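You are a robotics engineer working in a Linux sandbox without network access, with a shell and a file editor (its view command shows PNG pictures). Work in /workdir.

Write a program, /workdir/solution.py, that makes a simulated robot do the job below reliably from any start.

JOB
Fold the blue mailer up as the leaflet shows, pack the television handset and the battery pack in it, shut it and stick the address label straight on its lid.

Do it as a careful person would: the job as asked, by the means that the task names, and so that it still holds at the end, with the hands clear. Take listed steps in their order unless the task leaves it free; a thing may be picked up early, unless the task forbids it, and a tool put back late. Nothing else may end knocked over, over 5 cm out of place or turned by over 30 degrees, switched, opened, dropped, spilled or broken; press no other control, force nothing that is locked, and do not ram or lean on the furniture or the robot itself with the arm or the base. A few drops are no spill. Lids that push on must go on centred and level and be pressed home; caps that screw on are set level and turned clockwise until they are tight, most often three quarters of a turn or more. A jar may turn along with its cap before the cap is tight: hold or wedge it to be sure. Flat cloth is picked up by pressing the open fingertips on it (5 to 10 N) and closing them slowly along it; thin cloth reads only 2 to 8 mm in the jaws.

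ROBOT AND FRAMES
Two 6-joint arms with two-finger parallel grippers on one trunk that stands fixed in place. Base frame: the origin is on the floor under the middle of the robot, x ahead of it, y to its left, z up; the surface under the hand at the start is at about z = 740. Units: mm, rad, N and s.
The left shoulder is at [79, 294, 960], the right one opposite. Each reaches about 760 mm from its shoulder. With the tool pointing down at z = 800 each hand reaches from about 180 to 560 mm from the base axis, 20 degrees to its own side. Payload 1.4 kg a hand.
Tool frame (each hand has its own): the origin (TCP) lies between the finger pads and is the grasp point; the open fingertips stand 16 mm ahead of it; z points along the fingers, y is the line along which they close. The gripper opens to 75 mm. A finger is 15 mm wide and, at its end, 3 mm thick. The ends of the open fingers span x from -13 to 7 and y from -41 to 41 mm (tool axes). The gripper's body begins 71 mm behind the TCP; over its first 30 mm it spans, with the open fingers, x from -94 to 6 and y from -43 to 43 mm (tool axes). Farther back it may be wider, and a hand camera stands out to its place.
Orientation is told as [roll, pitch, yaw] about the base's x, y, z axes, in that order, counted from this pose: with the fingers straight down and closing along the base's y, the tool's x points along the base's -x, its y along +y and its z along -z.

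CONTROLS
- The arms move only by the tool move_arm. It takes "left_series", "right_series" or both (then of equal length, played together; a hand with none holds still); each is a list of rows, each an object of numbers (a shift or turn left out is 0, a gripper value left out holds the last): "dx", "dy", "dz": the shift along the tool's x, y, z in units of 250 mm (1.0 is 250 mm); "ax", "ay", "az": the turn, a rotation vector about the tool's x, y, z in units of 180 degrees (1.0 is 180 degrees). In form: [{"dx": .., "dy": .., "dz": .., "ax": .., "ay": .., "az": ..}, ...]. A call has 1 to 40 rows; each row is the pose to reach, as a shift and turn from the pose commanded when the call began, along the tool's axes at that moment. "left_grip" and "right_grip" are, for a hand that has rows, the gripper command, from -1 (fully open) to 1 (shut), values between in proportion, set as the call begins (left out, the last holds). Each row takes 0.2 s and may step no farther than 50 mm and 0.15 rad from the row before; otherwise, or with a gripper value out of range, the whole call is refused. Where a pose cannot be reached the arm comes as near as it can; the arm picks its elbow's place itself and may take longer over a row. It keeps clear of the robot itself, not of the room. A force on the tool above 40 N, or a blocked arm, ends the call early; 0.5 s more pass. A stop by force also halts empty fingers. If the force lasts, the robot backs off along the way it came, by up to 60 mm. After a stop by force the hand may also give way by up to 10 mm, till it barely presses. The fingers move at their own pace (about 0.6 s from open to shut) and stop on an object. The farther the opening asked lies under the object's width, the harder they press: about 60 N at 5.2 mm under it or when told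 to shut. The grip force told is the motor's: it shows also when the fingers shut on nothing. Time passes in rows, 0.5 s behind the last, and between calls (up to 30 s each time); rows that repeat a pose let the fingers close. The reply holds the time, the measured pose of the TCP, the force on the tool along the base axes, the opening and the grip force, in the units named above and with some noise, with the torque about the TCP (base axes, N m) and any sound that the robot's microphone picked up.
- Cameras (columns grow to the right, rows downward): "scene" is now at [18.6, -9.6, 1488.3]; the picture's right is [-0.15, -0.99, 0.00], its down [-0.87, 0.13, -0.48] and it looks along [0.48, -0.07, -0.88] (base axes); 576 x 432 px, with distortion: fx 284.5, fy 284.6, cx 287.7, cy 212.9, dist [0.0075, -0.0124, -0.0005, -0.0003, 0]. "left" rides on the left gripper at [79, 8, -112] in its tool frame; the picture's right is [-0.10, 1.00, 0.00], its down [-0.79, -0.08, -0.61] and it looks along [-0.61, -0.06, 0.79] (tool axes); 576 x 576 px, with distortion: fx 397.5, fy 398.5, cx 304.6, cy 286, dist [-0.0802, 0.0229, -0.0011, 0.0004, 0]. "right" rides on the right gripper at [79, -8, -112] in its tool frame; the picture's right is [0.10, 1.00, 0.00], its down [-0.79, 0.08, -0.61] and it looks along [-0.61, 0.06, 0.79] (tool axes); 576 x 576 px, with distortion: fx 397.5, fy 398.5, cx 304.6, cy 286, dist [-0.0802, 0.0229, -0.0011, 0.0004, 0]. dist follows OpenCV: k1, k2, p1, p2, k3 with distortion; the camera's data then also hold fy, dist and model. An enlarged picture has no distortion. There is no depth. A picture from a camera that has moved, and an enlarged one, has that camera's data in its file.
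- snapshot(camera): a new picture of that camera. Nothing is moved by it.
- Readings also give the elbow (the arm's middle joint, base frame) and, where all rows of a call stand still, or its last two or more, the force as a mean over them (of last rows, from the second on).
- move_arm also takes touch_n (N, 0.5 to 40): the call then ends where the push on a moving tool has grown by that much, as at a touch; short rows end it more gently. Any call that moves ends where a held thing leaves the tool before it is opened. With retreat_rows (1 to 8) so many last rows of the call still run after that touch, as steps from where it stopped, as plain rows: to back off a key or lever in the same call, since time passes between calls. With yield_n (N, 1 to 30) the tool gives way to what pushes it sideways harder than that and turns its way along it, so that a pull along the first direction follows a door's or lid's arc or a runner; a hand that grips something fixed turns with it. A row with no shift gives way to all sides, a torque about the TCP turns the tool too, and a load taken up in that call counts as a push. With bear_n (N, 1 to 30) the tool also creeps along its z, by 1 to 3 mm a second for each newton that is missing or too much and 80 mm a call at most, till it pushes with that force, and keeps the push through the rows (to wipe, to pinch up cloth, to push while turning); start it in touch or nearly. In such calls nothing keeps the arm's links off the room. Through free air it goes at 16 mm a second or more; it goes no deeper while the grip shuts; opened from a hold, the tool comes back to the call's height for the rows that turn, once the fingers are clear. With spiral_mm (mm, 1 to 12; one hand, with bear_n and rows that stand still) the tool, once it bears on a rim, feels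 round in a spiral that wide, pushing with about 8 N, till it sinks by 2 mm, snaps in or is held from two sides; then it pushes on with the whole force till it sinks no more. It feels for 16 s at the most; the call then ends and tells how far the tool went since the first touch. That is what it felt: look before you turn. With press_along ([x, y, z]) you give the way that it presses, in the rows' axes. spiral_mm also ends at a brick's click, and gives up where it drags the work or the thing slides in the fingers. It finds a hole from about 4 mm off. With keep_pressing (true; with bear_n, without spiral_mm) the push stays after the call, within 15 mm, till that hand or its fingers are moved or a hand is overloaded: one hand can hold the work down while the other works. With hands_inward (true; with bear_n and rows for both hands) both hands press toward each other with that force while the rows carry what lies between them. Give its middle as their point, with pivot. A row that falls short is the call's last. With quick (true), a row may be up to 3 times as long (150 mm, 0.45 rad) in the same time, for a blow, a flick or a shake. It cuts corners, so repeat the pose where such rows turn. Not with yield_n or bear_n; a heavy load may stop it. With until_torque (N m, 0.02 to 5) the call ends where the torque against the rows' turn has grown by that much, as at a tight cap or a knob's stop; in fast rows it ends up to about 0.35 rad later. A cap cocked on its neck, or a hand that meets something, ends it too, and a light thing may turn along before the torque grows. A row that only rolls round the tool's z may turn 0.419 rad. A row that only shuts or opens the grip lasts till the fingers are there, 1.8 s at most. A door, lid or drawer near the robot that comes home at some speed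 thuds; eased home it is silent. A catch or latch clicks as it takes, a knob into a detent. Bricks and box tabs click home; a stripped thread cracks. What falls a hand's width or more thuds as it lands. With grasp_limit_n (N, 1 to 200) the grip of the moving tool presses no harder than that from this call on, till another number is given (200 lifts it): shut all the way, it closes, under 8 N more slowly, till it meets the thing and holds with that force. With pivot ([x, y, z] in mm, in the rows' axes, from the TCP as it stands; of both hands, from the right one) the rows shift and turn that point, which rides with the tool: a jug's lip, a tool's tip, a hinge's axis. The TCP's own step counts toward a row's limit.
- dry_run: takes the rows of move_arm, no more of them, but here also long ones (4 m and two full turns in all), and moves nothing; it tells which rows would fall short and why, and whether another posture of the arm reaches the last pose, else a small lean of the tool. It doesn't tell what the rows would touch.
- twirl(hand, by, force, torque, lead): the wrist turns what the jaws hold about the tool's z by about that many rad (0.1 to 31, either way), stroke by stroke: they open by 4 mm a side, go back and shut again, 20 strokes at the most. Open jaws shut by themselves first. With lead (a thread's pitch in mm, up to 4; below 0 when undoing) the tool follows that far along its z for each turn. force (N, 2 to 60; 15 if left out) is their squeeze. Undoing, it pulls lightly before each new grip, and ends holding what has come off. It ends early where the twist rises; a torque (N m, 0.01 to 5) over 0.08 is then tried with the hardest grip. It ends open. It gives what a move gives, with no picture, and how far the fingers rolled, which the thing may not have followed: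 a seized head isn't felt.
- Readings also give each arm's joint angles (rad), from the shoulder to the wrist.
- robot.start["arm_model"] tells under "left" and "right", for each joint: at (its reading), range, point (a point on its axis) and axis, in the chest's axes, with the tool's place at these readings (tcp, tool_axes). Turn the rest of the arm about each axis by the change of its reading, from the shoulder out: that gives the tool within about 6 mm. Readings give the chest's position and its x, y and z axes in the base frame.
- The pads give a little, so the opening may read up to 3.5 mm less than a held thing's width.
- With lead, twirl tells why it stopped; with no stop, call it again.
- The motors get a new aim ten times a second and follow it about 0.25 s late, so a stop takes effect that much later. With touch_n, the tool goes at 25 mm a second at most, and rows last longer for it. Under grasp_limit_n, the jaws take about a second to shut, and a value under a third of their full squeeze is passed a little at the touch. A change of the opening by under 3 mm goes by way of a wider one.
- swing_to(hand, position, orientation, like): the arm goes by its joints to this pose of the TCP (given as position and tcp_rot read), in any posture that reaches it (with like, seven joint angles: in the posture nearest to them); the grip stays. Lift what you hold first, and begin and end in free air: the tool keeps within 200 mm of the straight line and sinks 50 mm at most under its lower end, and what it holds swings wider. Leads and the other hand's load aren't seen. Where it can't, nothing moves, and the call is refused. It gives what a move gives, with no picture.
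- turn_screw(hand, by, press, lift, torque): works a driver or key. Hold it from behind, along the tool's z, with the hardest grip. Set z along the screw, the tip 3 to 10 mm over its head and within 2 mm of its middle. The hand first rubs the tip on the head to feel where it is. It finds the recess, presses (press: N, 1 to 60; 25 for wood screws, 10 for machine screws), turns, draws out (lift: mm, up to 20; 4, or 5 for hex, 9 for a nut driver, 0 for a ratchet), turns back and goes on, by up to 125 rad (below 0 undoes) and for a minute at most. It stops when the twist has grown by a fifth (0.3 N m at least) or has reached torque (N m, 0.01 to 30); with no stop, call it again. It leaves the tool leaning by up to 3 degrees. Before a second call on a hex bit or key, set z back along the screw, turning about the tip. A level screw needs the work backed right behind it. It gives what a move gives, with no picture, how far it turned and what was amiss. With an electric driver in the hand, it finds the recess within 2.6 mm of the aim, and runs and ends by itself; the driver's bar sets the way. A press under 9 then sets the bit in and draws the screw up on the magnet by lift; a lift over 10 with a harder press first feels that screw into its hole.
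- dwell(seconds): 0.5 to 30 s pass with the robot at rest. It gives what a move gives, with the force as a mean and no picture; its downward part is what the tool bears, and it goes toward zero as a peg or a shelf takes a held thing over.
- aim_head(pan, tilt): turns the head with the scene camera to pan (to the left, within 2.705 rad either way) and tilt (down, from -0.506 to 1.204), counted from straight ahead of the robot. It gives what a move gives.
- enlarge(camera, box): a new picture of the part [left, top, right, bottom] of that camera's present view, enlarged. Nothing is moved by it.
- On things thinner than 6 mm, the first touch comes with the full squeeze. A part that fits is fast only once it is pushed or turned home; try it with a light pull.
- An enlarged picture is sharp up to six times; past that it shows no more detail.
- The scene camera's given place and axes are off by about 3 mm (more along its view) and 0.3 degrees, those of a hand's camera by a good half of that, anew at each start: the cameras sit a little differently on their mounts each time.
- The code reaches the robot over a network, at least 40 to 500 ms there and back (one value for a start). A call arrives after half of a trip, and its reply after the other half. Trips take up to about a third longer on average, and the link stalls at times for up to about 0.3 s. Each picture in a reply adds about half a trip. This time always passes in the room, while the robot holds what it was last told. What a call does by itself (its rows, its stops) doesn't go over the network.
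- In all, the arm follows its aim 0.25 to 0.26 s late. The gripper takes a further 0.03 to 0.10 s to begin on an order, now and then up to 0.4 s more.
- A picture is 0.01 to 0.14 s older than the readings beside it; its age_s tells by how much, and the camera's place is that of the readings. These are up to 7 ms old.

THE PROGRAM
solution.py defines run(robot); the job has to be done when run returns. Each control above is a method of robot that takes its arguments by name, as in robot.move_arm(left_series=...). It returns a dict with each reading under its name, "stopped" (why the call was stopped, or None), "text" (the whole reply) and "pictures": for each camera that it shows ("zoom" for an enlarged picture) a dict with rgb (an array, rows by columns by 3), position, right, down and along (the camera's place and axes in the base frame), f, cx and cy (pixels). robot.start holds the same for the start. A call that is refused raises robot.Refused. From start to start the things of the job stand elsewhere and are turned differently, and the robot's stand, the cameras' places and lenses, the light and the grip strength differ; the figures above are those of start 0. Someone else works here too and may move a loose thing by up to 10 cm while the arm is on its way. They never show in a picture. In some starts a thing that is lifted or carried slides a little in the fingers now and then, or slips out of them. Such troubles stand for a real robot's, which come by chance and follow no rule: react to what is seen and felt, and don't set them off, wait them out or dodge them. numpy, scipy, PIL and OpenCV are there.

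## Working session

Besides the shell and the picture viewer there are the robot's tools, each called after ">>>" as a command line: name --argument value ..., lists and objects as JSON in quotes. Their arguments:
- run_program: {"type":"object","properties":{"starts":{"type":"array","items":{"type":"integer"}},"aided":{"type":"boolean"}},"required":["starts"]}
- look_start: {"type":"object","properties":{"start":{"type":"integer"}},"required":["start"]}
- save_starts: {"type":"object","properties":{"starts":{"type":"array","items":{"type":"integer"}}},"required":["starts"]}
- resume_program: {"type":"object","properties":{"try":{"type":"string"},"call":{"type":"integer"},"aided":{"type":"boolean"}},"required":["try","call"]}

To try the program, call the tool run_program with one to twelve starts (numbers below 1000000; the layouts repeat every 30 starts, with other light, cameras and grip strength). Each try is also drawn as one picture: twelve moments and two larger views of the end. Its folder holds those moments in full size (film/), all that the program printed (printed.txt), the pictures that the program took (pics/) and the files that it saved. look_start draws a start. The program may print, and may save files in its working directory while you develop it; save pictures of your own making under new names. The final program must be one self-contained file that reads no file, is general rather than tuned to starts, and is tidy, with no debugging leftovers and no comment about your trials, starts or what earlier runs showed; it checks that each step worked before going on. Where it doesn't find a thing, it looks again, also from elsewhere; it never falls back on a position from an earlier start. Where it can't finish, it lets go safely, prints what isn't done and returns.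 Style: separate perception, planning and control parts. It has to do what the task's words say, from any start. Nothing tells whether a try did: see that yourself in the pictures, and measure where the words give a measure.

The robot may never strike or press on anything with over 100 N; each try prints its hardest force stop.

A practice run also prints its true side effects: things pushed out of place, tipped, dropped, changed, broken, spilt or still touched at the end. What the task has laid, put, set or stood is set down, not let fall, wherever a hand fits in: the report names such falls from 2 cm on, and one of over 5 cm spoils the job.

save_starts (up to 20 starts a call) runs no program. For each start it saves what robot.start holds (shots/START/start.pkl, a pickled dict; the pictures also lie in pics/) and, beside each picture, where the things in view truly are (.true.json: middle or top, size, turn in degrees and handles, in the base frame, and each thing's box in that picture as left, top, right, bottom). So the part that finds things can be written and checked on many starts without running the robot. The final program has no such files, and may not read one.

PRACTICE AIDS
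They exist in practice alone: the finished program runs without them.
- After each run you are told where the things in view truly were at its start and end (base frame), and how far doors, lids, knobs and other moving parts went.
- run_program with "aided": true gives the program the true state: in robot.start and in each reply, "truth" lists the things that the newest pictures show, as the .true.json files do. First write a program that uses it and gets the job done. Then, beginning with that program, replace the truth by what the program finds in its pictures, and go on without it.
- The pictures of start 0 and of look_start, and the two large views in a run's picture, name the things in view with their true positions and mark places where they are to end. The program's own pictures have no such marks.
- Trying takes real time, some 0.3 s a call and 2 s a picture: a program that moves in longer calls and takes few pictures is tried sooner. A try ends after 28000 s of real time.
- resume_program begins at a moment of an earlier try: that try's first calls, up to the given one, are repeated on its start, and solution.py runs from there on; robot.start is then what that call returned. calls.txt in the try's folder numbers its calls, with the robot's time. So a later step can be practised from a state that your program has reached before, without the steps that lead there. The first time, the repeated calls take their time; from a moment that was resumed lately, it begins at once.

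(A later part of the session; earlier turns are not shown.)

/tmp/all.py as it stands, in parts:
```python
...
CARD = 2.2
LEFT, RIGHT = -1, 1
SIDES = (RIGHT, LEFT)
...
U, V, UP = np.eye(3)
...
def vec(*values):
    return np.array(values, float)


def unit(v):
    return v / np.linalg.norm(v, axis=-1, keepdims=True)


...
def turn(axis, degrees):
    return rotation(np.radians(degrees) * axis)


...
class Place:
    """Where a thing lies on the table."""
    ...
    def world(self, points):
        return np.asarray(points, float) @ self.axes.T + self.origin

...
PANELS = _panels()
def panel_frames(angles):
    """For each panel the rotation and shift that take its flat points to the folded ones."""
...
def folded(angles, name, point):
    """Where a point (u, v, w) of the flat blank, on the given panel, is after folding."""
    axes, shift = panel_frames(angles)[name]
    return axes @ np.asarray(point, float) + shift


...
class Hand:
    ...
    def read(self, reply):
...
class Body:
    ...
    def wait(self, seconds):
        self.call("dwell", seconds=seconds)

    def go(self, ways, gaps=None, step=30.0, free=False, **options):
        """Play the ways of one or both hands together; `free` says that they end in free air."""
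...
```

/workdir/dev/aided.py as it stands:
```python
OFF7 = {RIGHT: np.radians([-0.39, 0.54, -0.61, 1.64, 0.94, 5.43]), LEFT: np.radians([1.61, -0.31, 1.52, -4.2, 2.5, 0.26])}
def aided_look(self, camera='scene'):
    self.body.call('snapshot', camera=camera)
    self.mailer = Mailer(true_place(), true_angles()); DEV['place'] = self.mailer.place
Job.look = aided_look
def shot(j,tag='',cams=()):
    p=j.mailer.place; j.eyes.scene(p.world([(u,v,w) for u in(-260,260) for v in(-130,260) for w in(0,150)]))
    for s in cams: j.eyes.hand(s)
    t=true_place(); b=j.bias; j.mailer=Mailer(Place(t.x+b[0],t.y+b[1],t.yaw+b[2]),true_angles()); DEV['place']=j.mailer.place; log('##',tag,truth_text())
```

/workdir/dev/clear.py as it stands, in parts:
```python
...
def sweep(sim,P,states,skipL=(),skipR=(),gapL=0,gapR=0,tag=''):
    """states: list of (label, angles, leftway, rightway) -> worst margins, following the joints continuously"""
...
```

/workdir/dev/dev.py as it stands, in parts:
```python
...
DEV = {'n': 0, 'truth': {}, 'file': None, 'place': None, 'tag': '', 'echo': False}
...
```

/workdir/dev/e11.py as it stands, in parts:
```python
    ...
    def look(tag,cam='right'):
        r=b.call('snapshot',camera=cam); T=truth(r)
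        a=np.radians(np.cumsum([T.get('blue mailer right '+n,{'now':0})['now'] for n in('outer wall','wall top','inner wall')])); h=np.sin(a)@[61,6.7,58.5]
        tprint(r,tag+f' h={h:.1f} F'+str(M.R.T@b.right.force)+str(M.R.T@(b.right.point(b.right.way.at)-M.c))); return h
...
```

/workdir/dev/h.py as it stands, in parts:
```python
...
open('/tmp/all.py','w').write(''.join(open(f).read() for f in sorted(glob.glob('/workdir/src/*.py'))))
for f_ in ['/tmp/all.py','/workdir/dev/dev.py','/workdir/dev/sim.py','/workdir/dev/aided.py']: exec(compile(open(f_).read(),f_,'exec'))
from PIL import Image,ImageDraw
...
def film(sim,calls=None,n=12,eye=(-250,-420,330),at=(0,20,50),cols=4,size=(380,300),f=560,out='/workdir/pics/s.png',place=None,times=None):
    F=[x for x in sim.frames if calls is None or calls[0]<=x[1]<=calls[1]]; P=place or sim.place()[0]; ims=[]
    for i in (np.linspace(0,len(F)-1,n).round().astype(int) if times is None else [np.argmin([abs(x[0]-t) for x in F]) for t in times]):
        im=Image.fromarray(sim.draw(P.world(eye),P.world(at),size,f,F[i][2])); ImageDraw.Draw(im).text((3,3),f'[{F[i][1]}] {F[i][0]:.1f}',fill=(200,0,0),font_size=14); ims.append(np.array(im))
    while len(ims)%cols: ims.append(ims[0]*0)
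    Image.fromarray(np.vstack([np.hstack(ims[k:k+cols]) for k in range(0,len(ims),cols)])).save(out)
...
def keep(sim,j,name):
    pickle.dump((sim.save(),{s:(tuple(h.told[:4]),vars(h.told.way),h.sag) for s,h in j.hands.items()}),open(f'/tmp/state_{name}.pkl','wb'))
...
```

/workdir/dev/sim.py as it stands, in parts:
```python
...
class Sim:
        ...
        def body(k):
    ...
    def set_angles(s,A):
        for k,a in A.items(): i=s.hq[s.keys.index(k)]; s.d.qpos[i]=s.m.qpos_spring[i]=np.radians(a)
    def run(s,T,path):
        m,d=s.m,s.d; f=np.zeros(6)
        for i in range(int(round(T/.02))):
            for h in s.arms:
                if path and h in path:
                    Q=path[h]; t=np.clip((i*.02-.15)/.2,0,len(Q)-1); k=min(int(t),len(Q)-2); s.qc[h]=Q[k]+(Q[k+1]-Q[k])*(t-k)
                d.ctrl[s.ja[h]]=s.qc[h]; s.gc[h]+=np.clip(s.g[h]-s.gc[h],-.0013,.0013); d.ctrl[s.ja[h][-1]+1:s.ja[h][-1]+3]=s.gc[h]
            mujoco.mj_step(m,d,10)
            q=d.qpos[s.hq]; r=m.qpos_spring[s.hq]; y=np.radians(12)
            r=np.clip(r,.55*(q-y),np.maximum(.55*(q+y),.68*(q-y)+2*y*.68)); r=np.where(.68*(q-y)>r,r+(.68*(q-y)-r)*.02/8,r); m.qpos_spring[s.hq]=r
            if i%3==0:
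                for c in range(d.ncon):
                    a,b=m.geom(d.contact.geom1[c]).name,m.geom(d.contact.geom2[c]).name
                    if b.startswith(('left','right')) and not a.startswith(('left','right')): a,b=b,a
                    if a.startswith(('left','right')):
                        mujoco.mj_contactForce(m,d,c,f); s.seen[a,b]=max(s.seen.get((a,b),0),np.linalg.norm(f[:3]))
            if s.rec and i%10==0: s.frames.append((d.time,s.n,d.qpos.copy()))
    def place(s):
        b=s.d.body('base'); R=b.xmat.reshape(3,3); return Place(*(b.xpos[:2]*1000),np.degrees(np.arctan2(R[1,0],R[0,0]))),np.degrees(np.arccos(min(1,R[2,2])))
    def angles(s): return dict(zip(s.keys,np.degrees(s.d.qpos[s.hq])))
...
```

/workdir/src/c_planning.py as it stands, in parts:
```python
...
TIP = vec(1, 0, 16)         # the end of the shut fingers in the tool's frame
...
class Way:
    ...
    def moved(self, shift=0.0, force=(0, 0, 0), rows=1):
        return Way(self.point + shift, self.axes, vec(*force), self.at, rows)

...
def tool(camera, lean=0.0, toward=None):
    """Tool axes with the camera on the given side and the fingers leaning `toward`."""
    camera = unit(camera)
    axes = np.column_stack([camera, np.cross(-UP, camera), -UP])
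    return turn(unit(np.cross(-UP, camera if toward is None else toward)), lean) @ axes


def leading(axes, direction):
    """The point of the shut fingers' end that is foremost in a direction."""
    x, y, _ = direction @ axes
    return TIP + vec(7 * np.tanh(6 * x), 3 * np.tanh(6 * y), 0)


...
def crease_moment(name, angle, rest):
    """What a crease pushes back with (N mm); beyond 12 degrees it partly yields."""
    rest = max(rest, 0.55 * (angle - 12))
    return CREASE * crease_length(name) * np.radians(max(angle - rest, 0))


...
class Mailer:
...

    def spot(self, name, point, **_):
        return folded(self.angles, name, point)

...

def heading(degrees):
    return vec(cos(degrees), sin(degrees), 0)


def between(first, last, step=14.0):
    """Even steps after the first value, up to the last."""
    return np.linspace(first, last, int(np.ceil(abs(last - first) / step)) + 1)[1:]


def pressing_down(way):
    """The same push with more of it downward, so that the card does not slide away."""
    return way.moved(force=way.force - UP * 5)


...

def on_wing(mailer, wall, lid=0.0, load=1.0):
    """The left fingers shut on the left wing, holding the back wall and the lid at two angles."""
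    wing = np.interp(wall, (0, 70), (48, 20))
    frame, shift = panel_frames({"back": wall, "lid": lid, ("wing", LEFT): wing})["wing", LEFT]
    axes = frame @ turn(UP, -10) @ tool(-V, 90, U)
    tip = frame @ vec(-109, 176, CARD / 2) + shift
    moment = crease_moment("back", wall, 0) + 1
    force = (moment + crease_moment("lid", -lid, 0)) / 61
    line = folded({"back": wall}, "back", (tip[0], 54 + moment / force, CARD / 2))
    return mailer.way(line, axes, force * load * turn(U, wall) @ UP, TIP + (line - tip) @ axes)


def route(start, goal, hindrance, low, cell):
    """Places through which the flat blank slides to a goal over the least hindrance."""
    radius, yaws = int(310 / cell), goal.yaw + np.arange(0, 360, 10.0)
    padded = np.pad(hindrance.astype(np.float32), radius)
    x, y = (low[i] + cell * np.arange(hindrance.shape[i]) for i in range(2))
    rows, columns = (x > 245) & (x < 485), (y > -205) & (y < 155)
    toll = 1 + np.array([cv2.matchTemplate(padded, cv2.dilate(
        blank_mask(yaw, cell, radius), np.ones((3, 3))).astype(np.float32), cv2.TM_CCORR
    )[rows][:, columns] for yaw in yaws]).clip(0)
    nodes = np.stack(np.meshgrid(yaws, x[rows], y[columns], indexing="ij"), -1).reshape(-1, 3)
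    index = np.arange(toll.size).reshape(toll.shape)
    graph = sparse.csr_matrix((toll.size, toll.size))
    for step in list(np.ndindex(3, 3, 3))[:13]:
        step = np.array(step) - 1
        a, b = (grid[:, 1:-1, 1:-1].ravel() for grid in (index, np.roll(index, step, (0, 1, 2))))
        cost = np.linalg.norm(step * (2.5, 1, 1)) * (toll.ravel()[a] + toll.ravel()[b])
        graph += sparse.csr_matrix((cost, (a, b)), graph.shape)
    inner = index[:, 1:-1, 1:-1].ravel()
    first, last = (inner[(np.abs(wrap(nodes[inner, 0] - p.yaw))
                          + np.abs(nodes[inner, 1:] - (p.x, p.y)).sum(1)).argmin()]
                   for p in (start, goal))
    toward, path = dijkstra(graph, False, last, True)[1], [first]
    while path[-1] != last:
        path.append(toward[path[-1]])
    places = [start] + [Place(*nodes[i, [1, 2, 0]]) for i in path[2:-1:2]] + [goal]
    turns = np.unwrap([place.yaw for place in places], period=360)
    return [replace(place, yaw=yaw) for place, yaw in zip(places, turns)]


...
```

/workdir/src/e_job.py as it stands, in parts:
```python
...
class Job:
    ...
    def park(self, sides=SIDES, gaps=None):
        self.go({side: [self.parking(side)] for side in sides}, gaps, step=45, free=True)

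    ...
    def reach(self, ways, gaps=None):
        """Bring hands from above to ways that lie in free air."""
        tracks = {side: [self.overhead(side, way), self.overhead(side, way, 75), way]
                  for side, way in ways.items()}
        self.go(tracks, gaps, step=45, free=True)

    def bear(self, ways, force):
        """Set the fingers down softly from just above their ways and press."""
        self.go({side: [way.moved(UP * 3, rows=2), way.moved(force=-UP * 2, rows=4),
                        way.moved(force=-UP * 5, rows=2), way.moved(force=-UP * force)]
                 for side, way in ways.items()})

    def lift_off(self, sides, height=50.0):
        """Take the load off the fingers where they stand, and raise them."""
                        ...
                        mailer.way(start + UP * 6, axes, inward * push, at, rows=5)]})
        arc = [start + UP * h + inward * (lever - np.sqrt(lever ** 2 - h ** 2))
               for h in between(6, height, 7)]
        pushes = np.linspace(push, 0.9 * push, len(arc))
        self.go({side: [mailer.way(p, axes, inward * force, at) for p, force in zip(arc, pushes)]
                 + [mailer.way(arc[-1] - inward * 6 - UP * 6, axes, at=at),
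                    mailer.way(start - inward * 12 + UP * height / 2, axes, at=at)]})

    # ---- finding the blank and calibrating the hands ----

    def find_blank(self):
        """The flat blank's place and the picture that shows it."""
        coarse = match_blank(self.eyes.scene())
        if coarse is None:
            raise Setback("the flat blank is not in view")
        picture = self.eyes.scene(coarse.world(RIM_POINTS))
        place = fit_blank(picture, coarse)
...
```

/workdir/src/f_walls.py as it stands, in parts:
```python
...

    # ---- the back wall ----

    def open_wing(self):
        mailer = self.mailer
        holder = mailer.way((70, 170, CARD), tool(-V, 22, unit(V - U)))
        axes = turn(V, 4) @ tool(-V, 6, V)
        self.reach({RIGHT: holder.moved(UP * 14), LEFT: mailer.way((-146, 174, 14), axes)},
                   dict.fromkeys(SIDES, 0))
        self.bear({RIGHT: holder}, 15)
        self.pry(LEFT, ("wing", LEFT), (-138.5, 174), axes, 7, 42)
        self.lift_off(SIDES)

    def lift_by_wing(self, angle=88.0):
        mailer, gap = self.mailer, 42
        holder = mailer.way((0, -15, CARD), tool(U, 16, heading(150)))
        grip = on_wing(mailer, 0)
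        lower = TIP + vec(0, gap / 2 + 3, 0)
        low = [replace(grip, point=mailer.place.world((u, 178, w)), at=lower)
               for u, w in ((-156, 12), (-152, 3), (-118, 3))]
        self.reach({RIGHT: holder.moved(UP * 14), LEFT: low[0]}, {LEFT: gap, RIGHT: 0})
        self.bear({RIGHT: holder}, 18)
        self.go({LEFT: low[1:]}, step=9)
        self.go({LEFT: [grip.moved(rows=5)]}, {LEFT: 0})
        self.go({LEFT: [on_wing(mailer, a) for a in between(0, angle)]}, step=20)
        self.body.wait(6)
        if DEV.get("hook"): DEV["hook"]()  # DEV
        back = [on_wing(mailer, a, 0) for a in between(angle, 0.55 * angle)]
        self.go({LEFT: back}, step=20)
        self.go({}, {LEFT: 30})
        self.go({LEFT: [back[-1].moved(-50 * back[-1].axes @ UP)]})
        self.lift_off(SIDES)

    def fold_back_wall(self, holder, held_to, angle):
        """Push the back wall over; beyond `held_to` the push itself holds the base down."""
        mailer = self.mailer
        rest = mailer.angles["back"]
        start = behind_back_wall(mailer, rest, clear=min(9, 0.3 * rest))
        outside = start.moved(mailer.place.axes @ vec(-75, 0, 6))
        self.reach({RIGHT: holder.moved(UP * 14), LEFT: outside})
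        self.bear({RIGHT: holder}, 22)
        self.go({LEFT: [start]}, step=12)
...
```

```bash
cd /workdir && python3 - <<'E'
s=open('src/c_planning.py').read()
a=s.index('    def spot(self'); b=s.index('def heading')
s=s[:a]+'''    def bent(self, changes):
        return Mailer(self.place, {**self.angles, **changes})

    def push(self, name, point, angle, axes, load=1.0, clear=0.0, at=None):
        """The fingers on the outside of a panel (`clear` mm off it), folding it to an angle."""
        panel = PANELS[name]
        frame, shift = panel_frames({**self.angles, name: angle})[name]
        flat = vec(*point, -clear)
        lever = abs((flat - panel.hinge) @ np.cross(panel.axis, UP))
        force = load * crease_moment(name, angle, self.angles[name]) / lever
        normal = frame @ UP
        return self.way(frame @ flat + shift, axes, normal * force,
                        leading(axes, normal) if at is None else at)


'''+s[b:]
a=s.index('def pressing_down'); b=s.index('def on_wing')
s=s[:a]+'''def holding(mailer, side, v=0.0, u=30.0):
    """A hand that holds the base down, leaning in from its own side."""
    return mailer.way((u * side, v, CARD), turn(U, v / 6) @ tool(side * U, 30, -side * U))


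'''+s[b:]
a=s.index('def route')
s=s[:a]+'''def behind_front_wall(angle):
    """The axes of the left hand as it follows the front wall."""
    lean = np.interp(angle, (55, 110), (-4, 40))
    return turn(U, lean) @ tool(-U, np.interp(angle, (0, 55), (3, 15)), U)


def behind_ear(mailer, wall, side, angle, load=1.0, clear=0.0):
    """Shut fingers on the outside of an ear, some way below its upper edge."""
    back = 1 if wall == "back" else -1
    axes = tool(side * U, 12, unit(V * 0.3 * back - side * U))
    return mailer.push((wall + " ear", side), (side * 129, back * 88), angle, axes, load, clear)


ROLL = ((6, 27), (25, 27), (50, 27), (72, 31), (88, 36), (92, 46), (92, 56), (92, 66), (92, 76))


def rolling(mailer, side, outer, inner, gap):
    """The leading one of the open fingers on the inner wall, as a side wall is rolled over."""
    axes = tool(-V, 4, V)
    state = mailer.bent({("outer", side): outer, ("top", side): inner})
    normal = turn(-side * V, outer + 2 * inner) @ UP
    at = TIP + vec(0, side * (gap / 2 + 1.5 - 1.5 * np.tanh(5 * normal[0] * side)), 0)
    return state.push(("inner", side), (side * 204, -5), inner, axes, at=at)


'''+s[a:]
open('src/c_planning.py','w').write(s)

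s=open('src/e_job.py').read()
a=s.index('    def pry'); b=s.index('    # ---- finding')
s=s[:a]+'''    def hold(self, side, way, force=18.0, against=0.0):
        """Press the card down with one hand, braced against the other's push."""
        self.bear({side: way}, force)
        self.go({side: [way.moved(force=-UP * force - against)]})

    def pry(self, side, name, edge, axes, push, angle, at=None):
        """Press on the edge of a panel that lies (nearly) flat and raise it by friction."""
        mailer = self.mailer
        inward = self.inward(name)
        at = leading(axes(0), inward) if at is None else at
        rest = mailer.angles[name]
        overlap = UP * min(self.edge_at(name, edge, rest)[2], 6)

        def way(degrees, force, rows=1):
            point = self.edge_at(name, edge, degrees) - overlap
            return mailer.way(point, axes(degrees), force, at, rows)

        start = way(rest, vec(0, 0, 0))
        outside = start.moved(mailer.place.axes @ inward * -9)
        self.reach({side: outside.moved(UP * 14)})
        if overlap[2] < 6:
            self.bear({side: outside}, 4)
            self.go({side: [way(rest, inward * (push + 3) - UP * 3, 6)]})
        else:
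            self.go({side: [outside]})
        self.go({side: [way(rest, inward * push, 4), way(rest + 7, inward * push, 5)]
                 + [way(a, inward * push) for a in between(rest + 7, max(angle, rest + 8), 7)]})

    @staticmethod
    def inward(name):
        return np.cross(PANELS[name].axis, UP)

    def edge_at(self, name, edge, angle):
        return folded({**self.mailer.angles, name: angle}, name, (*edge, 0))

'''+s[b:]
open('src/e_job.py','w').write(s)

s=open('src/f_walls.py').read()
a=s.index('    # ---- the back wall')
s=s[:a]+'''    # ---- the back wall ----

    def open_wing(self):
        mailer, wing = self.mailer, ("wing", LEFT)
        holder = mailer.way((70, 170, CARD), tool(-V, 22, unit(V - U)))
        self.reach({RIGHT: holder.moved(UP * 14)}, dict.fromkeys(SIDES, 0))
        self.bear({RIGHT: holder}, 15)
        self.pry(LEFT, wing, (-138.5, 174), lambda _: turn(V, 4) @ tool(-V, 6, V), 7, 55)
        way, out = self.hands[LEFT].way, -mailer.place.axes @ U
        self.go({LEFT: [way.moved(out * 6 - UP * 6), way.moved(out * 34 - UP * 20)]})
        self.lift_off(SIDES)

    def fold_back_wall(self, shift):
        """Take the wall over by the lid's wing, and move the blank `shift` ahead on the way."""
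        mailer, gap = self.mailer, 42
        holder = mailer.way((-15, -32, CARD), tool(U, 16, heading(160)))
        grip = on_wing(mailer, 0)
        low = [replace(grip, point=mailer.place.world((u, 178, w)), at=TIP + vec(0, gap / 2 + 3, 0))
               for u, w in ((-156, 12), (-152, 3), (-118, 3))]
        self.reach({RIGHT: holder.moved(UP * 14), LEFT: low[0]}, {LEFT: gap, RIGHT: 0})
        self.bear({RIGHT: holder}, 16)
        self.go({LEFT: low[1:]}, step=9)
        self.go({LEFT: [grip.moved(rows=5)]}, {LEFT: 0})
        held = self.hands[RIGHT].point()
        walls = between(0, 84, 10)
        shifts = np.interp(walls, (30, 84), (0, shift))
        drags = np.interp(walls, (20, 40, 74, 84), (0, 5, 5, 4)) * (shift > 0)
        self.go({LEFT: [on_wing(mailer, wall).moved(U * s, on_wing(mailer, wall).force)
                        for wall, s in zip(walls, shifts)],
                 RIGHT: [holder.moved(U * s, U * drag - UP * 16) for s, drag in zip(shifts, drags)]},
                step=12)
        slid = self.hands[RIGHT].point() - held
        mailer.place = Place(mailer.place.x + slid[0], mailer.place.y + slid[1], mailer.place.yaw)
        DEV["place"] = mailer.place  # DEV
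        holder = mailer.way((-15, -32, CARD), tool(U, 22, heading(130)), V * 4 - UP * 18)
        self.go({RIGHT: [holder],
                 LEFT: [on_wing(mailer, wall, 84 - wall) for wall in between(84, 148)]}, step=15)
        self.body.wait(12)
        free = on_wing(mailer, 84, -33, 0)
        self.go({LEFT: [on_wing(mailer, 112, -48, 0.5), free]}, step=15)
        self.go({}, {LEFT: 30})
        self.go({LEFT: [free.moved(-50 * free.axes @ UP)]})
        self.lift_off(SIDES)

    # ---- the front wall and the ears ----

    def fold_front_wall(self):
        mailer = self.mailer
        holder = holding(mailer, RIGHT, 17, 35)
        self.reach({RIGHT: holder.moved(UP * 14)}, dict.fromkeys(SIDES, 0))
        self.hold(RIGHT, holder, 20, mailer.place.axes @ V * 4)
        self.pry(LEFT, "front", (-35, -114.5), behind_front_wall, 9, 55)

        def way(angle, load=1.0):
            return mailer.push("front", (-35, -101), angle, behind_front_wall(angle), load)

        self.go({LEFT: [way(a) for a in between(60, 148)]}, step=15)
        self.body.wait(12)
        self.go({LEFT: [way(112, 0.4), way(80, 0), way(60, 0)]}, step=15)
        self.lift_off(SIDES, 70)

    def fold_ears(self, side, walls):
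        mailer = self.mailer
        holder = holding(mailer, -side)
        self.reach({-side: holder.moved(UP * 14)}, dict.fromkeys(SIDES, 0))
        self.bear({-side: holder}, 16)
        for wall in walls:
            rest = mailer.angles[wall + " ear", side]
            self.reach({side: behind_ear(mailer, wall, side, rest, 0, 10)})
            self.go({side: [behind_ear(mailer, wall, side, a) for a in between(rest, 150)]}, step=12)
            self.body.wait(12)
            self.go({side: [behind_ear(mailer, wall, side, a, 0) for a in (125, 100, 75)]}, step=15)
            self.lift_off([side], 45)
        self.lift_off([-side], 70)

    # ---- the side walls ----

    def roll_side_wall(self, side):
        mailer, gap = self.mailer, 52
        holder = holding(mailer, -side)
        self.reach({-side: holder.moved(UP * 14)}, {side: gap, -side: 0})
        self.hold(-side, holder, 16, mailer.place.axes @ U * -3 * side)
        axes = turn(V, -4 * side) @ tool(-V, 4, V)
        self.pry(side, ("top", side), (side * 224.5, 0), lambda _: axes, 4.5, 52,
                 TIP + vec(0, side * (gap / 2 + 3), 0))
        self.go({side: [rolling(mailer, side, *angles, gap) for angles in ROLL[:6]]}, step=12)
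        DEV.get("hook", lambda *_: 0)("over")  # DEV
        tool_axes = tool(-V, 4, V)
        for width, height in ((52, 56), (48, 44), (40, 34), (28, 27), (16, 24)):
            way = mailer.way((side * (102 - width / 2), -5, height), tool_axes, -UP * 3, rows=2)
            self.go({side: [way]}, {side: width})
        DEV.get("hook", lambda *_: 0)("near")  # DEV
        way = mailer.way((side * 95, -5, 24), tool_axes, rows=6)
        self.go({side: [way]}, {side: 3})
        DEV.get("hook", lambda *_: 0)("pinched")  # DEV
        self.go({}, {side: 24})
        self.lift_off(SIDES, 70)
'''
open('src/f_walls.py','w').write(s)
E
cat > /tmp/t4.py <<'E'
exec(open('/workdir/dev/h.py').read())
import sys
sim=Sim(Place(390,17,-90),[]); j=Job(sim); j.park(gaps={1:0,-1:0}); sim.rec=True
sim.set_angles({'back':84,'lid':-35,('wing',LEFT):22}); sim.run(.5,None); j.look()
DEV['quiet']+=('lift_off','hold')
j.fold_front_wall(); j.look(); keep(sim,j,'front')
for s in (LEFT,RIGHT): j.fold_ears(s,('front','back')); j.look()
keep(sim,j,'ears')
film(sim,n=12,eye=(-420,-250,330),at=(-40,0,50))
E
python3 /tmp/t4.py | cut -c1-260
```

```text
[8] pry<fold_front_wall t=20 |l[ -35 -116    1] F[ -6 -17   4] g-0 box(389,17,-91,t0) B=16 L=-18 Lw=22   L.f+0>table:18,front:14 R.f+0>base0:18 R.f-0>base0:8
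[9] pry<fold_front_wall t=24 |l[-25 -43  66] F[-1 -2 -1] g-0 box(390,17,-91,t0) F=26 B=15 L=-18 Lw=22   L.f+0>front:12 R.body>left_f+3:4 R.f+0>base0:21 R.f-0>base0:9
[10] fold_front_wall<<module> t=28 |l[-45 -21  10] F[-4 -4  3] g-0 box(389,17,-91,t0) F=25 B=15 L=-18 Lw=22   R.body>left_f+3:4 R.f+0>base0:18 R.f-0>base0:9
[11] fold_front_wall<<module> t=40 |r[32 11  6] F[ 0  4 24] g-0 box(389,18,-91,t0) F=25 B=15 L=-18 Lw=22   R.f+0>base0:18 R.f-0>base0:10
[12] fold_front_wall<<module> t=43 |l[-38 -80  42] F[-4 -6  1] g-0 box(389,18,-91,t0) F=25 B=15 L=-18 Lw=22   R.f+0>base0:17 R.f-0>base0:11
[18] fold_ears<<module> t=56 |l[ -79 -103   26] F[-5 -5  7] g-0 box(389,17,-91,t0) B=15 L=-18 Lfe=133 Lw=22   L.f+0>table:5,front_earL:9 L.f-0>front_earL:2 R.body>left_body:24 R.f+0>base0:15 R.f-0>base0:14
[19] fold_ears<<module> t=68 |r[31  4  6] F[ 0  2 19] g-0 |l[-82 -97  26] F[-5 -5  6] g-0 box(389,17,-91,t0) B=15 L=-18 Lfe=129 Lw=22   L.f+0>front_earL:5 R.body>left_body:4 R.f+0>base0:12 R.f-0>base0:10
[20] fold_ears<<module> t=69 |l[-114  -72   44] F[3 5 1] g-0 box(389,17,-91,t0) F=9 B=15 L=-18 Lfe=81 Lw=22   L.f+0>front_earL:4 L.f-0>front_earL:3 R.body>left_body:4 R.f+0>base0:12 R.f-0>base0:11
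[23] fold_ears<<module> t=77 |l[-71  90  40] F[-14 -11  11] g-0 box(390,17,-91,t0) F=8 B=6 L=-8 Lfe=25 Lw=22   L.f-0>back_earL:5 R.body>left_body:16 R.f+0>base0:13 R.f-0>base0:19
[24] fold_ears<<module> t=89 |r[35  4  6] F[ 3  3 19] g-0 |l[-68  92  39] F[-12  -8  10] g-0 box(389,16,-91,t0) F=8 B=6 L=-8 Lfe=25 Lw=22   R.body>left_body:14 R.f+0>base0:13 R.f-0>base0:20
[25] fold_ears<<module> t=90 |l[-110   86   38] F[3 9 0] g-0 box(389,16,-91,t0) F=8 B=6 L=-8 Lfe=25 Lw=22   R.body>left_body:13 R.f+0>base0:13 R.f-0>base0:20
[32] fold_ears<<module> t=106 |r[ 57 -71  51] F[ 19 -10  18] g-0 |l[-23   5   6] F[-5  2 26] g-0 box(389,15,-91,t0) F=8 B=6 L=-8 Lfe=25 Lw=22   L.f+0>base0:21 L.f-0>base0:22 R.body>left_body:23 R.f+0>front_earR:1 R.f-0>front_earR:6
[33] fold_ears<<module> t=118 |r[ 53 -67  49] F[17 -8 16] g-0 |l[-28  10   6] F[-6  2 26] g-0 box(390,16,-91,t0) F=8 B=6 L=-8 Lfe=25 Lw=22   L.f+0>base0:21 L.f-0>base0:26 R.body>left_body:22
[34] fold_ears<<module> t=119 |r[100 -77  42] F[-5  5 -1] g-0 box(390,16,-91,t0) F=8 B=6 L=-8 Lfe=25 Lw=22   L.f+0>base0:18 L.f-0>base0:25 R.body>left_body:19
[37] fold_ears<<module> t=127 |r[72 99 42] F[ 17 -10  11] g-0 box(391,16,-91,t0) F=8 B=6 L=-8 Lfe=25 Lw=22   L.f+0>base0:17 L.f-0>base0:20 R.body>left_body:16 R.f+0>back_earR:4
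[38] fold_ears<<module> t=139 |r[ 69 100  40] F[15 -8 11] g-0 |l[-31  12   6] F[-5  1 26] g-0 box(391,17,-91,t0) F=8 B=6 L=-8 Lfe=25 Lw=22   L.f+0>base0:19 L.f-0>base0:21 R.body>left_body:15
[39] fold_ears<<module> t=140 |r[106  92  37] F[-5  9  0] g-0 box(391,17,-91,t0) F=8 B=6 L=-8 Lfe=25 Lw=22   L.f+0>base0:19 L.f-0>base0:21 R.body>left_body:14
```

```bash
cd /workdir && python3 - <<'E'
s=open('dev/sim.py').read()
a=s.index('            r=np.clip(r,.55'); b=s.index('            if i%3==0')
s=s[:a]+'''            sg=np.sign(q); aq=np.abs(q); ar=r*sg; on=(aq>y)&(aq-ar>y)
            ar=np.where(on,np.maximum(ar,.55*(aq-y)),ar); ar=np.where(on&(.68*(aq-y)>ar),ar+(.68*(aq-y)-ar)*.02/5,ar); m.qpos_spring[s.hq]=np.where(on,ar*sg,r)
'''+s[b:]
open('dev/sim.py','w').write(s)
E
cat > /tmp/c1.py <<'E'
exec(open('/workdir/dev/h.py').read())
sim=Sim(Place(305,17,-90),[])
S0={**dict.fromkeys(PANELS,0.),'back':84,'front':84,'lid':-33,('wing',LEFT):24}
P=Place(390,40,-90); m=Mailer(P,S0)
for side in (LEFT,RIGHT):
 for wall,b in (('front',-1),('back',1)):
  for out,fw0,fw1,hd in ((25,0,0,0),(30,15,0,0),(30,22,5,0),(30,20,0,25),(30,20,0,-25))[:(1 if b<0 else 5)]:
    hold=m.way((-side*32,0,CARD),tool(-side*U,33,side*U),-UP*16); st=[]
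    for a,c in ((0,10),(40,0),(90,0),(140,0)):
        ax=turn(U,np.interp(a,(0,90),(fw0,fw1)))@tool(turn(UP,-side*hd)@(side*U),out,-side*U)
        w=m.push((wall+' ear',side),(side*131,b*87),a,ax,clear=c)
        st.append((a,{**S0,(wall+' ear',side):a},*((w,hold) if side<0 else (hold,w))))
    sp=(('f0,f1',wall+'_ear'),); sh=(('f0,f1,f2','base'),('f0,f1,f2','table'))
    sweep(sim,P,st,*((sp,sh) if side<0 else (sh,sp)),tag=(side,wall,out,fw0,fw1,hd))
E
python3 /tmp/c1.py
```

```text
(-1, 'front', 25, 0, 0, 0) Lc=8(140:f2>front_earL) Lj=40(0:j3) Rc=16(0:body>front)
(-1, 'back', 25, 0, 0, 0) Lc=-20(0:f3>wingL) Rc=16(0:body>front)
(-1, 'back', 30, 15, 0, 0) Lc=-4(0:f2>wingL) Rc=16(0:body>front)
(-1, 'back', 30, 22, 5, 0) Lc=3(0:f2>wingL) Rc=16(0:body>front)
(-1, 'back', 30, 20, 0, 25) Lc=-11(0:f3>wingL) Rc=16(0:body>front)
(-1, 'back', 30, 20, 0, -25) Lc=7(90:body>wingL) Lj=15(0:j6) Rc=16(0:body>front)
(1, 'front', 25, 0, 0, 0) Lc=16(0:body>front) Rc=8(140:f2>front_earR)
(1, 'back', 25, 0, 0, 0) Lc=16(0:body>front) Rc=-10(0:body>wingR)
(1, 'back', 30, 15, 0, 0) Lc=16(0:body>front) Rc=5(0:f2>wingR)
(1, 'back', 30, 22, 5, 0) Lc=16(0:body>front) Rc=10(0:f1>wingR)
(1, 'back', 30, 20, 0, 25) Lc=16(0:body>front) Rc=-4(0:f2>wingR)
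(1, 'back', 30, 20, 0, -25) Lc=16(0:body>front) Rc=9(140:f2>back_earR) Rj=27(0:j6)
```

```bash
cd /workdir && python3 - <<'E'
s=open('src/c_planning.py').read()
s=s.replace('''    axes = tool(side * U, 12, unit(V * 0.3 * back - side * U))
    return mailer.push((wall + " ear", side), (side * 129, back * 88), angle, axes, load, clear)''','''    forward = np.interp(angle, (0, 90), (25, 6)) if wall == "back" else 0
    axes = turn(U, forward) @ tool(heading(-90 + 100 * side), 30, -side * U)
    return mailer.push((wall + " ear", side), (side * 130, back * 87), angle, axes, load, clear)''')
s=s.replace('''def holding(mailer, side, v=0.0, u=30.0):''','''def holding(mailer, side, v=0.0):''').replace('''mailer.way((u * side, v, CARD), turn(U, v / 6) @ tool(side * U, 30, -side * U))''','''mailer.way((34 * side, v, CARD), turn(U, v / 6) @ tool(side * U, 33, -side * U))''')
s=s.replace('''        return self.way(frame @ flat + shift, axes, normal * force,
                        leading(axes, normal) if at is None else at)
''','''        return self.way(frame @ flat + shift, axes, normal * force,
                        leading(axes, normal) if at is None else at)

    def push_edge(self, name, edge, angle, axes, at, thrust):
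        """The fingers on a panel's free edge, thrusting it toward its crease as they raise it."""
        panel = PANELS[name]
        inward = panel_frames({**self.angles, name: angle})[name][0] @ np.cross(panel.axis, UP)
        way = self.push(name, edge, angle, axes, at=at)
        return way.moved(force=way.force + self.place.axes @ inward * thrust)
''')
open('src/c_planning.py','w').write(s)
s=open('src/e_job.py').read()
a=s.index('    def pry'); b=s.index('    # ---- finding')
s=s[:a]+'''    def pry(self, side, name, edge, axes, thrust, angle, at=None):
        """Press on the edge of a panel that lies (nearly) flat and raise it by friction."""
        mailer, inward = self.mailer, np.cross(PANELS[name].axis, UP)
        at = leading(axes(0), inward) if at is None else at
        rest = max(mailer.angles[name], 0)
        overlap = min(folded({name: rest}, name, (*edge, 0))[2], 6)

        def way(degrees, rows=1):
            on_edge = mailer.push_edge(name, edge, degrees, axes(degrees), at, thrust)
            return on_edge.moved(-UP * overlap, on_edge.force, rows)

        start, inward = way(rest), mailer.place.axes @ inward
        outside = start.moved(inward * -9)
        self.reach({side: outside.moved(UP * 14)})
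        if overlap < 6:
            self.bear({side: outside}, 4)
            self.go({side: [start.moved(force=start.force + 3 * (inward - UP), rows=6)]})
        else:
            self.go({side: [outside]})
        self.go({side: [way(rest, 4), way(rest + 7, 5)]
                 + [way(a) for a in between(rest + 7, max(angle, rest + 8), 7)]})

'''+s[b:]
open('src/e_job.py','w').write(s)
s=open('src/f_walls.py').read().replace('holding(mailer, RIGHT, 17, 35)','holding(mailer, RIGHT, 17)')
open('src/f_walls.py','w').write(s)
E
cat >> /tmp/t4.py <<'E'
for s in (LEFT,RIGHT): j.roll_side_wall(s); j.look(); n0=sim.n
film(sim,n=16,eye=(-220,-450,300),at=(0,0,50),calls=(n0-26,n0-12))
E
python3 /tmp/t4.py | cut -c1-290
```

```text
[8] pry<fold_front_wall t=20 |l[ -34 -116    1] F[ -6 -17   4] g-0 box(391,17,-91,t0) B=83 L=-36 Lw=22   L.f+0>table:18,front:12 R.f+0>base0:18 R.f-0>base0:7
[9] pry<fold_front_wall t=24 |l[-35 -90  51] F[ 2 -8  2] g-0 box(393,18,-91,t0) F=51 B=83 L=-36 Lw=22   L.f+0>front:12 R.f+0>base0:19 R.f-0>base0:8
[10] fold_front_wall<<module> t=28 |l[-45 -21  10] F[-4 -4  3] g-0 box(392,18,-91,t0) F=22 B=83 L=-36 Lw=22   R.body>left_body:7 R.f+0>base0:19 R.f-0>base0:10
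[11] fold_front_wall<<module> t=40 |r[30 11  6] F[ 0  5 24] g-0 box(392,18,-91,t0) F=22 B=83 L=-36 Lw=22   R.f+0>base0:17 R.f-0>base0:11
[12] fold_front_wall<<module> t=43 |l[-38 -80  42] F[-4 -6  1] g-0 box(392,18,-91,t0) F=22 B=83 L=-36 Lw=22   R.f+0>base0:17 R.f-0>base0:11
[18] fold_ears<<module> t=56 |l[-82 -97  16] F[-8 -3  9] g-0 box(392,18,-91,t0) B=83 L=-36 Lfe=140 Lw=22   L.f+0>front_earL:12 L.f-0>table:19,front_earL:3 R.f+0>base0:12 R.f-0>base0:11
[19] fold_ears<<module> t=68 |l[-81 -94  16] F[-7 -3  8] g-0 box(392,17,-91,t0) B=83 L=-36 Lfe=140 Lw=22   L.f+0>front_earL:9 R.f+0>base0:10 R.f-0>base0:9
[20] fold_ears<<module> t=70 |l[-112  -76   34] F[ 3  6 -2] g-0 box(392,17,-91,t0) F=22 B=83 L=-36 Lfe=86 Lw=22   L.f+0>front_earL:7 L.f+1>front_earL:1 L.f-0>front_earL:4 R.f+0>base0:12 R.f-0>base0:10
[23] fold_ears<<module> t=77 |l[-92  58  37] F[-11 -10   7] g-0 box(392,16,-91,t0) F=22 B=64 L=-37 Lfe=86 Lbe=127 Lw=22   L.body>wingL:4 L.f+0>back_earL:10 L.f-0>back_earL:7 R.f+0>base0:12 R.f-0>base0:10
[24] fold_ears<<module> t=89 |r[34  4  6] F[ 0  1 19] g-0 |l[-87  53  31] F[-8 -6  4] g-0 box(395,14,-93,t0) F=22 B=74 L=-36 Lfe=86 Lbe=125 Lw=22   L.f+0>back_earL:10 L.f+1>back_earL:2 R.f+0>base0:13 R.f-0>base0:10
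[25] fold_ears<<module> t=91 |l[-114   20   26] F[ 3  7 -2] g-0 box(395,14,-93,t0) F=22 B=83 L=-36 Lfe=86 Lbe=76 Lw=22   L.f+0>back_earL:5 L.f+1>back_earL:4 R.f+0>base0:13 R.f-0>base0:9
[32] fold_ears<<module> t=106 |r[ 82 -99  15] F[10 -5  8] g-0 box(395,14,-93,t0) B=83 L=-36 Rfe=140 Lfe=86 Lbe=76 Lw=22   L.f+0>base0:18 L.f-0>base0:6 R.f+0>table:20,front_earR:3 R.f-0>front_earR:9
[33] fold_ears<<module> t=118 |r[ 81 -94  15] F[ 9 -5  7] g-0 |l[-34  -9   6] F[-2 -1 24] g-0 box(396,14,-94,t0) B=83 L=-36 Rfe=140 Lfe=86 Lbe=76 Lw=22   L.f+0>base0:18 L.f-0>base0:7 R.f-0>front_earR:7
[34] fold_ears<<module> t=120 |r[111 -74  36] F[-5  5 -2] g-0 box(396,14,-94,t0) F=22 B=83 L=-36 Rfe=86 Lfe=86 Lbe=76 Lw=22   L.f+0>base0:16 L.f-0>base0:7 R.f+0>front_earR:5 R.f-0>front_earR:7 R.f-1>front_earR:1
[37] fold_ears<<module> t=127 |r[91 57 36] F[12 -9  6] g-0 box(396,14,-94,t0) F=22 B=66 L=-36 Rfe=86 Rbe=131 Lfe=86 Lbe=76 Lw=22   L.f+0>base0:16 L.f-0>base0:8 R.f+0>back_earR:3 R.f+1>back_earR:4 R.f-0>back_earR:10
[38] fold_ears<<module> t=139 |r[83 49 30] F[ 8 -6  3] g-0 |l[-33  -6   6] F[-2 -1 23] g-0 box(397,15,-93,t0) F=22 B=73 L=-36 Rfe=86 Rbe=139 Lfe=86 Lbe=76 Lw=22   L.f+0>base0:16 L.f-0>base0:9 R.f-0>back_earR:10
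[39] fold_ears<<module> t=142 |r[112  24  30] F[-4  6 -2] g-0 box(397,15,-93,t0) F=22 B=83 L=-36 Rfe=86 Rbe=83 Lfe=86 Lbe=76 Lw=22   L.f+0>base0:15 L.f-0>base0:9 R.f-0>back_earR:6 R.f-1>back_earR:3
[48] pry<roll_side_wall t=161 |r[27  0  6] F[ 3  0 26] g-0 |l[-254    5    3] F[-10  -4   3] g52 box(398,16,-93,t0) F=22 B=83 L=-36 Rfe=86 Rbe=83 Lfe=86 Lbe=76 Lw=22   L.f-0>table:10,innerL:9 R.f+0>base0:16 R.f-0>base0:14
[49] pry<roll_side_wall t=165 |l[-219    6   59] F[-4 -1 -1] g52 box(398,16,-93,t0) F=22 B=83 L=-36 Rfe=86 Rbe=83 Lfe=86 Lbe=76 Lw=22 Lt=31 Li=33   L.f-0>table:2,innerL:7 R.f+0>base0:16 R.f-0>base0:14
[50] roll_side_wall<<module> t=170 |r[24  1  6] F[ 3  0 25] g-0 |l[-79  -3  63] F[-2 -3  1] g52 box(398,16,-93,t0) F=22 B=83 L=-36 Rfe=86 Rbe=83 Lfe=86 Lbe=76 Lw=22 Lt=11 Li=12   L.f-0>innerL:5 R.f+0>base0:16 R.f-0>base0:13
[51] roll_side_wall<<module> t=171 |l[-73   0  55] F[-1  0  2] g52 box(398,16,-93,t0) F=22 B=83 L=-36 Rfe=86 Rbe=83 Lfe=86 Lbe=76 Lw=22 Lt=11 Li=12   R.f+0>base0:16 R.f-0>base0:13
[52] roll_side_wall<<module> t=172 |l[-75  -3  41] F[2 2 3] g48 box(398,17,-93,t0) F=22 B=83 L=-36 Rfe=86 Rbe=83 Lfe=86 Lbe=76 Lw=22 Lt=11 Li=12   R.f+0>base0:16 R.f-0>base0:12
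[53] roll_side_wall<<module> t=174 |l[-80  -2  32] F[2 2 3] g40 box(398,17,-93,t0) F=22 B=83 L=-36 Rfe=86 Rbe=83 Lfe=86 Lbe=75 Lw=22 Lt=11 Li=12   L.f+0>back_earL:1 L.f+1>back_earL:1 R.f+0>base0:16 R.f-0>base0:12
[54] roll_side_wall<<module> t=175 |r[22  2  6] F[ 2  0 25] g-0 |l[-85  -2  26] F[2 2 4] g28 box(398,17,-93,t0) F=22 B=82 L=-37 Rfe=86 Rbe=83 Lfe=86 Lbe=73 Lw=21 Lt=11 Li=12   L.body>wingL:0 L.f+1>back_earL:1 R.f+0>base0:16 R.f-0>base0:12
[55] roll_side_wall<<module> t=176 |l[-90  -2  23] F[4 5 2] g16 box(398,17,-93,t0) F=22 B=82 L=-38 Rfe=86 Rbe=83 Lfe=86 Lbe=72 Lw=18 Lt=11 Li=12   L.body>wingL:1 L.f+1>back_earL:1 L.f+2>back_earL:0 R.f+0>base0:16 R.f-0>base0:12
[56] roll_side_wall<<module> t=178 |l[-91  -1  24] F[ 4  6 -1] g3 box(398,17,-93,t0) F=22 B=81 L=-37 Rfe=86 Rbe=83 Lfe=86 Lbe=76 Lw=19 Lt=11 Li=12   L.body>wingL:1 R.f+0>base0:16 R.f-0>base0:12
[57] roll_side_wall<<module> t=179 |l[-90  -1  24] F[ 4  5 -1] g24 box(398,17,-93,t0) F=22 B=81 L=-37 Rfe=86 Rbe=83 Lfe=86 Lbe=68 Lw=20 Lt=11 Li=12   L.body>wingL:0 L.f+1>back_earL:1 R.f+0>base0:16 R.f-0>base0:11
[65] pry<roll_side_wall t=199 |r[254   2   3] F[11 -7  4] g52 box(398,16,-93,t0) F=22 B=83 L=-36 Rfe=86 Rbe=83 Lfe=86 Lbe=76 Lw=22 Lt=11 Li=12   L.f+0>base0:13 L.f-0>base0:11 R.f+0>table:10,innerR:8
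[66] pry<roll_side_wall t=203 |r[206   6  58] F[ 2 -3 -2] g52 box(399,17,-93,t0) F=22 B=83 L=-36 Rfe=86 Rbe=83 Rt=9 Ri=11 Lfe=86 Lbe=76 Lw=22 Lt=11 Li=12   L.f+0>base0:13 L.f-0>base0:11 R.f+0>innerR:8
[67] roll_side_wall<<module> t=208 |r[81 -6 60] F[ 6 -7  0] g52 |l[-18  -2   6] F[-2 -1 24] g-0 box(399,16,-93,t0) F=22 B=83 L=-36 Rfe=86 Rbe=83 Rt=9 Ri=11 Lfe=86 Lbe=76 Lw=22 Lt=11 Li=12   L.f+0>base0:12 L.f-0>base0:11
[68] roll_side_wall<<module> t=209 |r[75 -4 52] F[ 6 -7  0] g52 box(399,16,-93,t0) F=22 B=83 L=-36 Rfe=86 Rbe=83 Rt=9 Ri=11 Lfe=86 Lbe=76 Lw=22 Lt=11 Li=12   L.f+0>base0:5 L.f-0>base0:5
[69] roll_side_wall<<module> t=210 |r[76 -6 39] F[-2  2  3] g48 box(399,16,-93,t0) F=22 B=83 L=-36 Rfe=86 Rbe=83 Rt=9 Ri=11 Lfe=86 Lbe=76 Lw=22 Lt=11 Li=12   L.f+0>base0:6 L.f-0>base0:6
[70] roll_side_wall<<module> t=212 |r[82 -8 33] F[-2  1  5] g40 box(399,16,-93,t0) F=22 B=87 L=-36 Rfe=86 Rbe=79 Rt=9 Ri=11 Lfe=86 Lbe=76 Lw=22 Lt=11 Li=12   L.f+0>base0:6 L.f-0>base0:6 R.f-0>back_earR:2
[71] roll_side_wall<<module> t=213 |r[ 88 -13  28] F[-4  3  6] g28 box(399,16,-93,t0) F=22 B=92 L=-36 Rfe=86 Rbe=80 Rt=9 Ri=11 Lfe=86 Lbe=76 Lw=22 Lt=11 Li=12   L.f+0>base0:14 L.f-0>base0:14 R.f-0>back_earR:6
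[72] roll_side_wall<<module> t=214 |r[ 91 -14  28] F[-6  5  4] g16 box(399,16,-93,t0) F=22 B=92 L=-36 Rfe=86 Rbe=83 Rt=9 Ri=11 Lfe=86 Lbe=76 Lw=22 Lt=11 Li=12   L.f+0>base0:14 L.f-0>base0:14 R.f-0>back_earR:7
[73] roll_side_wall<<module> t=216 |r[ 92 -11  31] F[-5  5  1] g3 box(399,16,-93,t0) F=22 B=88 L=-36 Rfe=86 Rbe=89 Rt=9 Ri=11 Lfe=86 Lbe=76 Lw=22 Lt=11 Li=12   L.f+0>base0:12 L.f-0>base0:13 R.f-0>back_earR:5
[74] roll_side_wall<<module> t=218 |r[ 92 -10  31] F[-5  5  1] g24 box(399,16,-93,t0) F=22 B=87 L=-36 Rfe=86 Rbe=78 Rt=9 Ri=11 Lfe=86 Lbe=76 Lw=22 Lt=11 Li=12   L.f+0>base0:10 L.f-0>base0:11 R.f-0>back_earR:4
```

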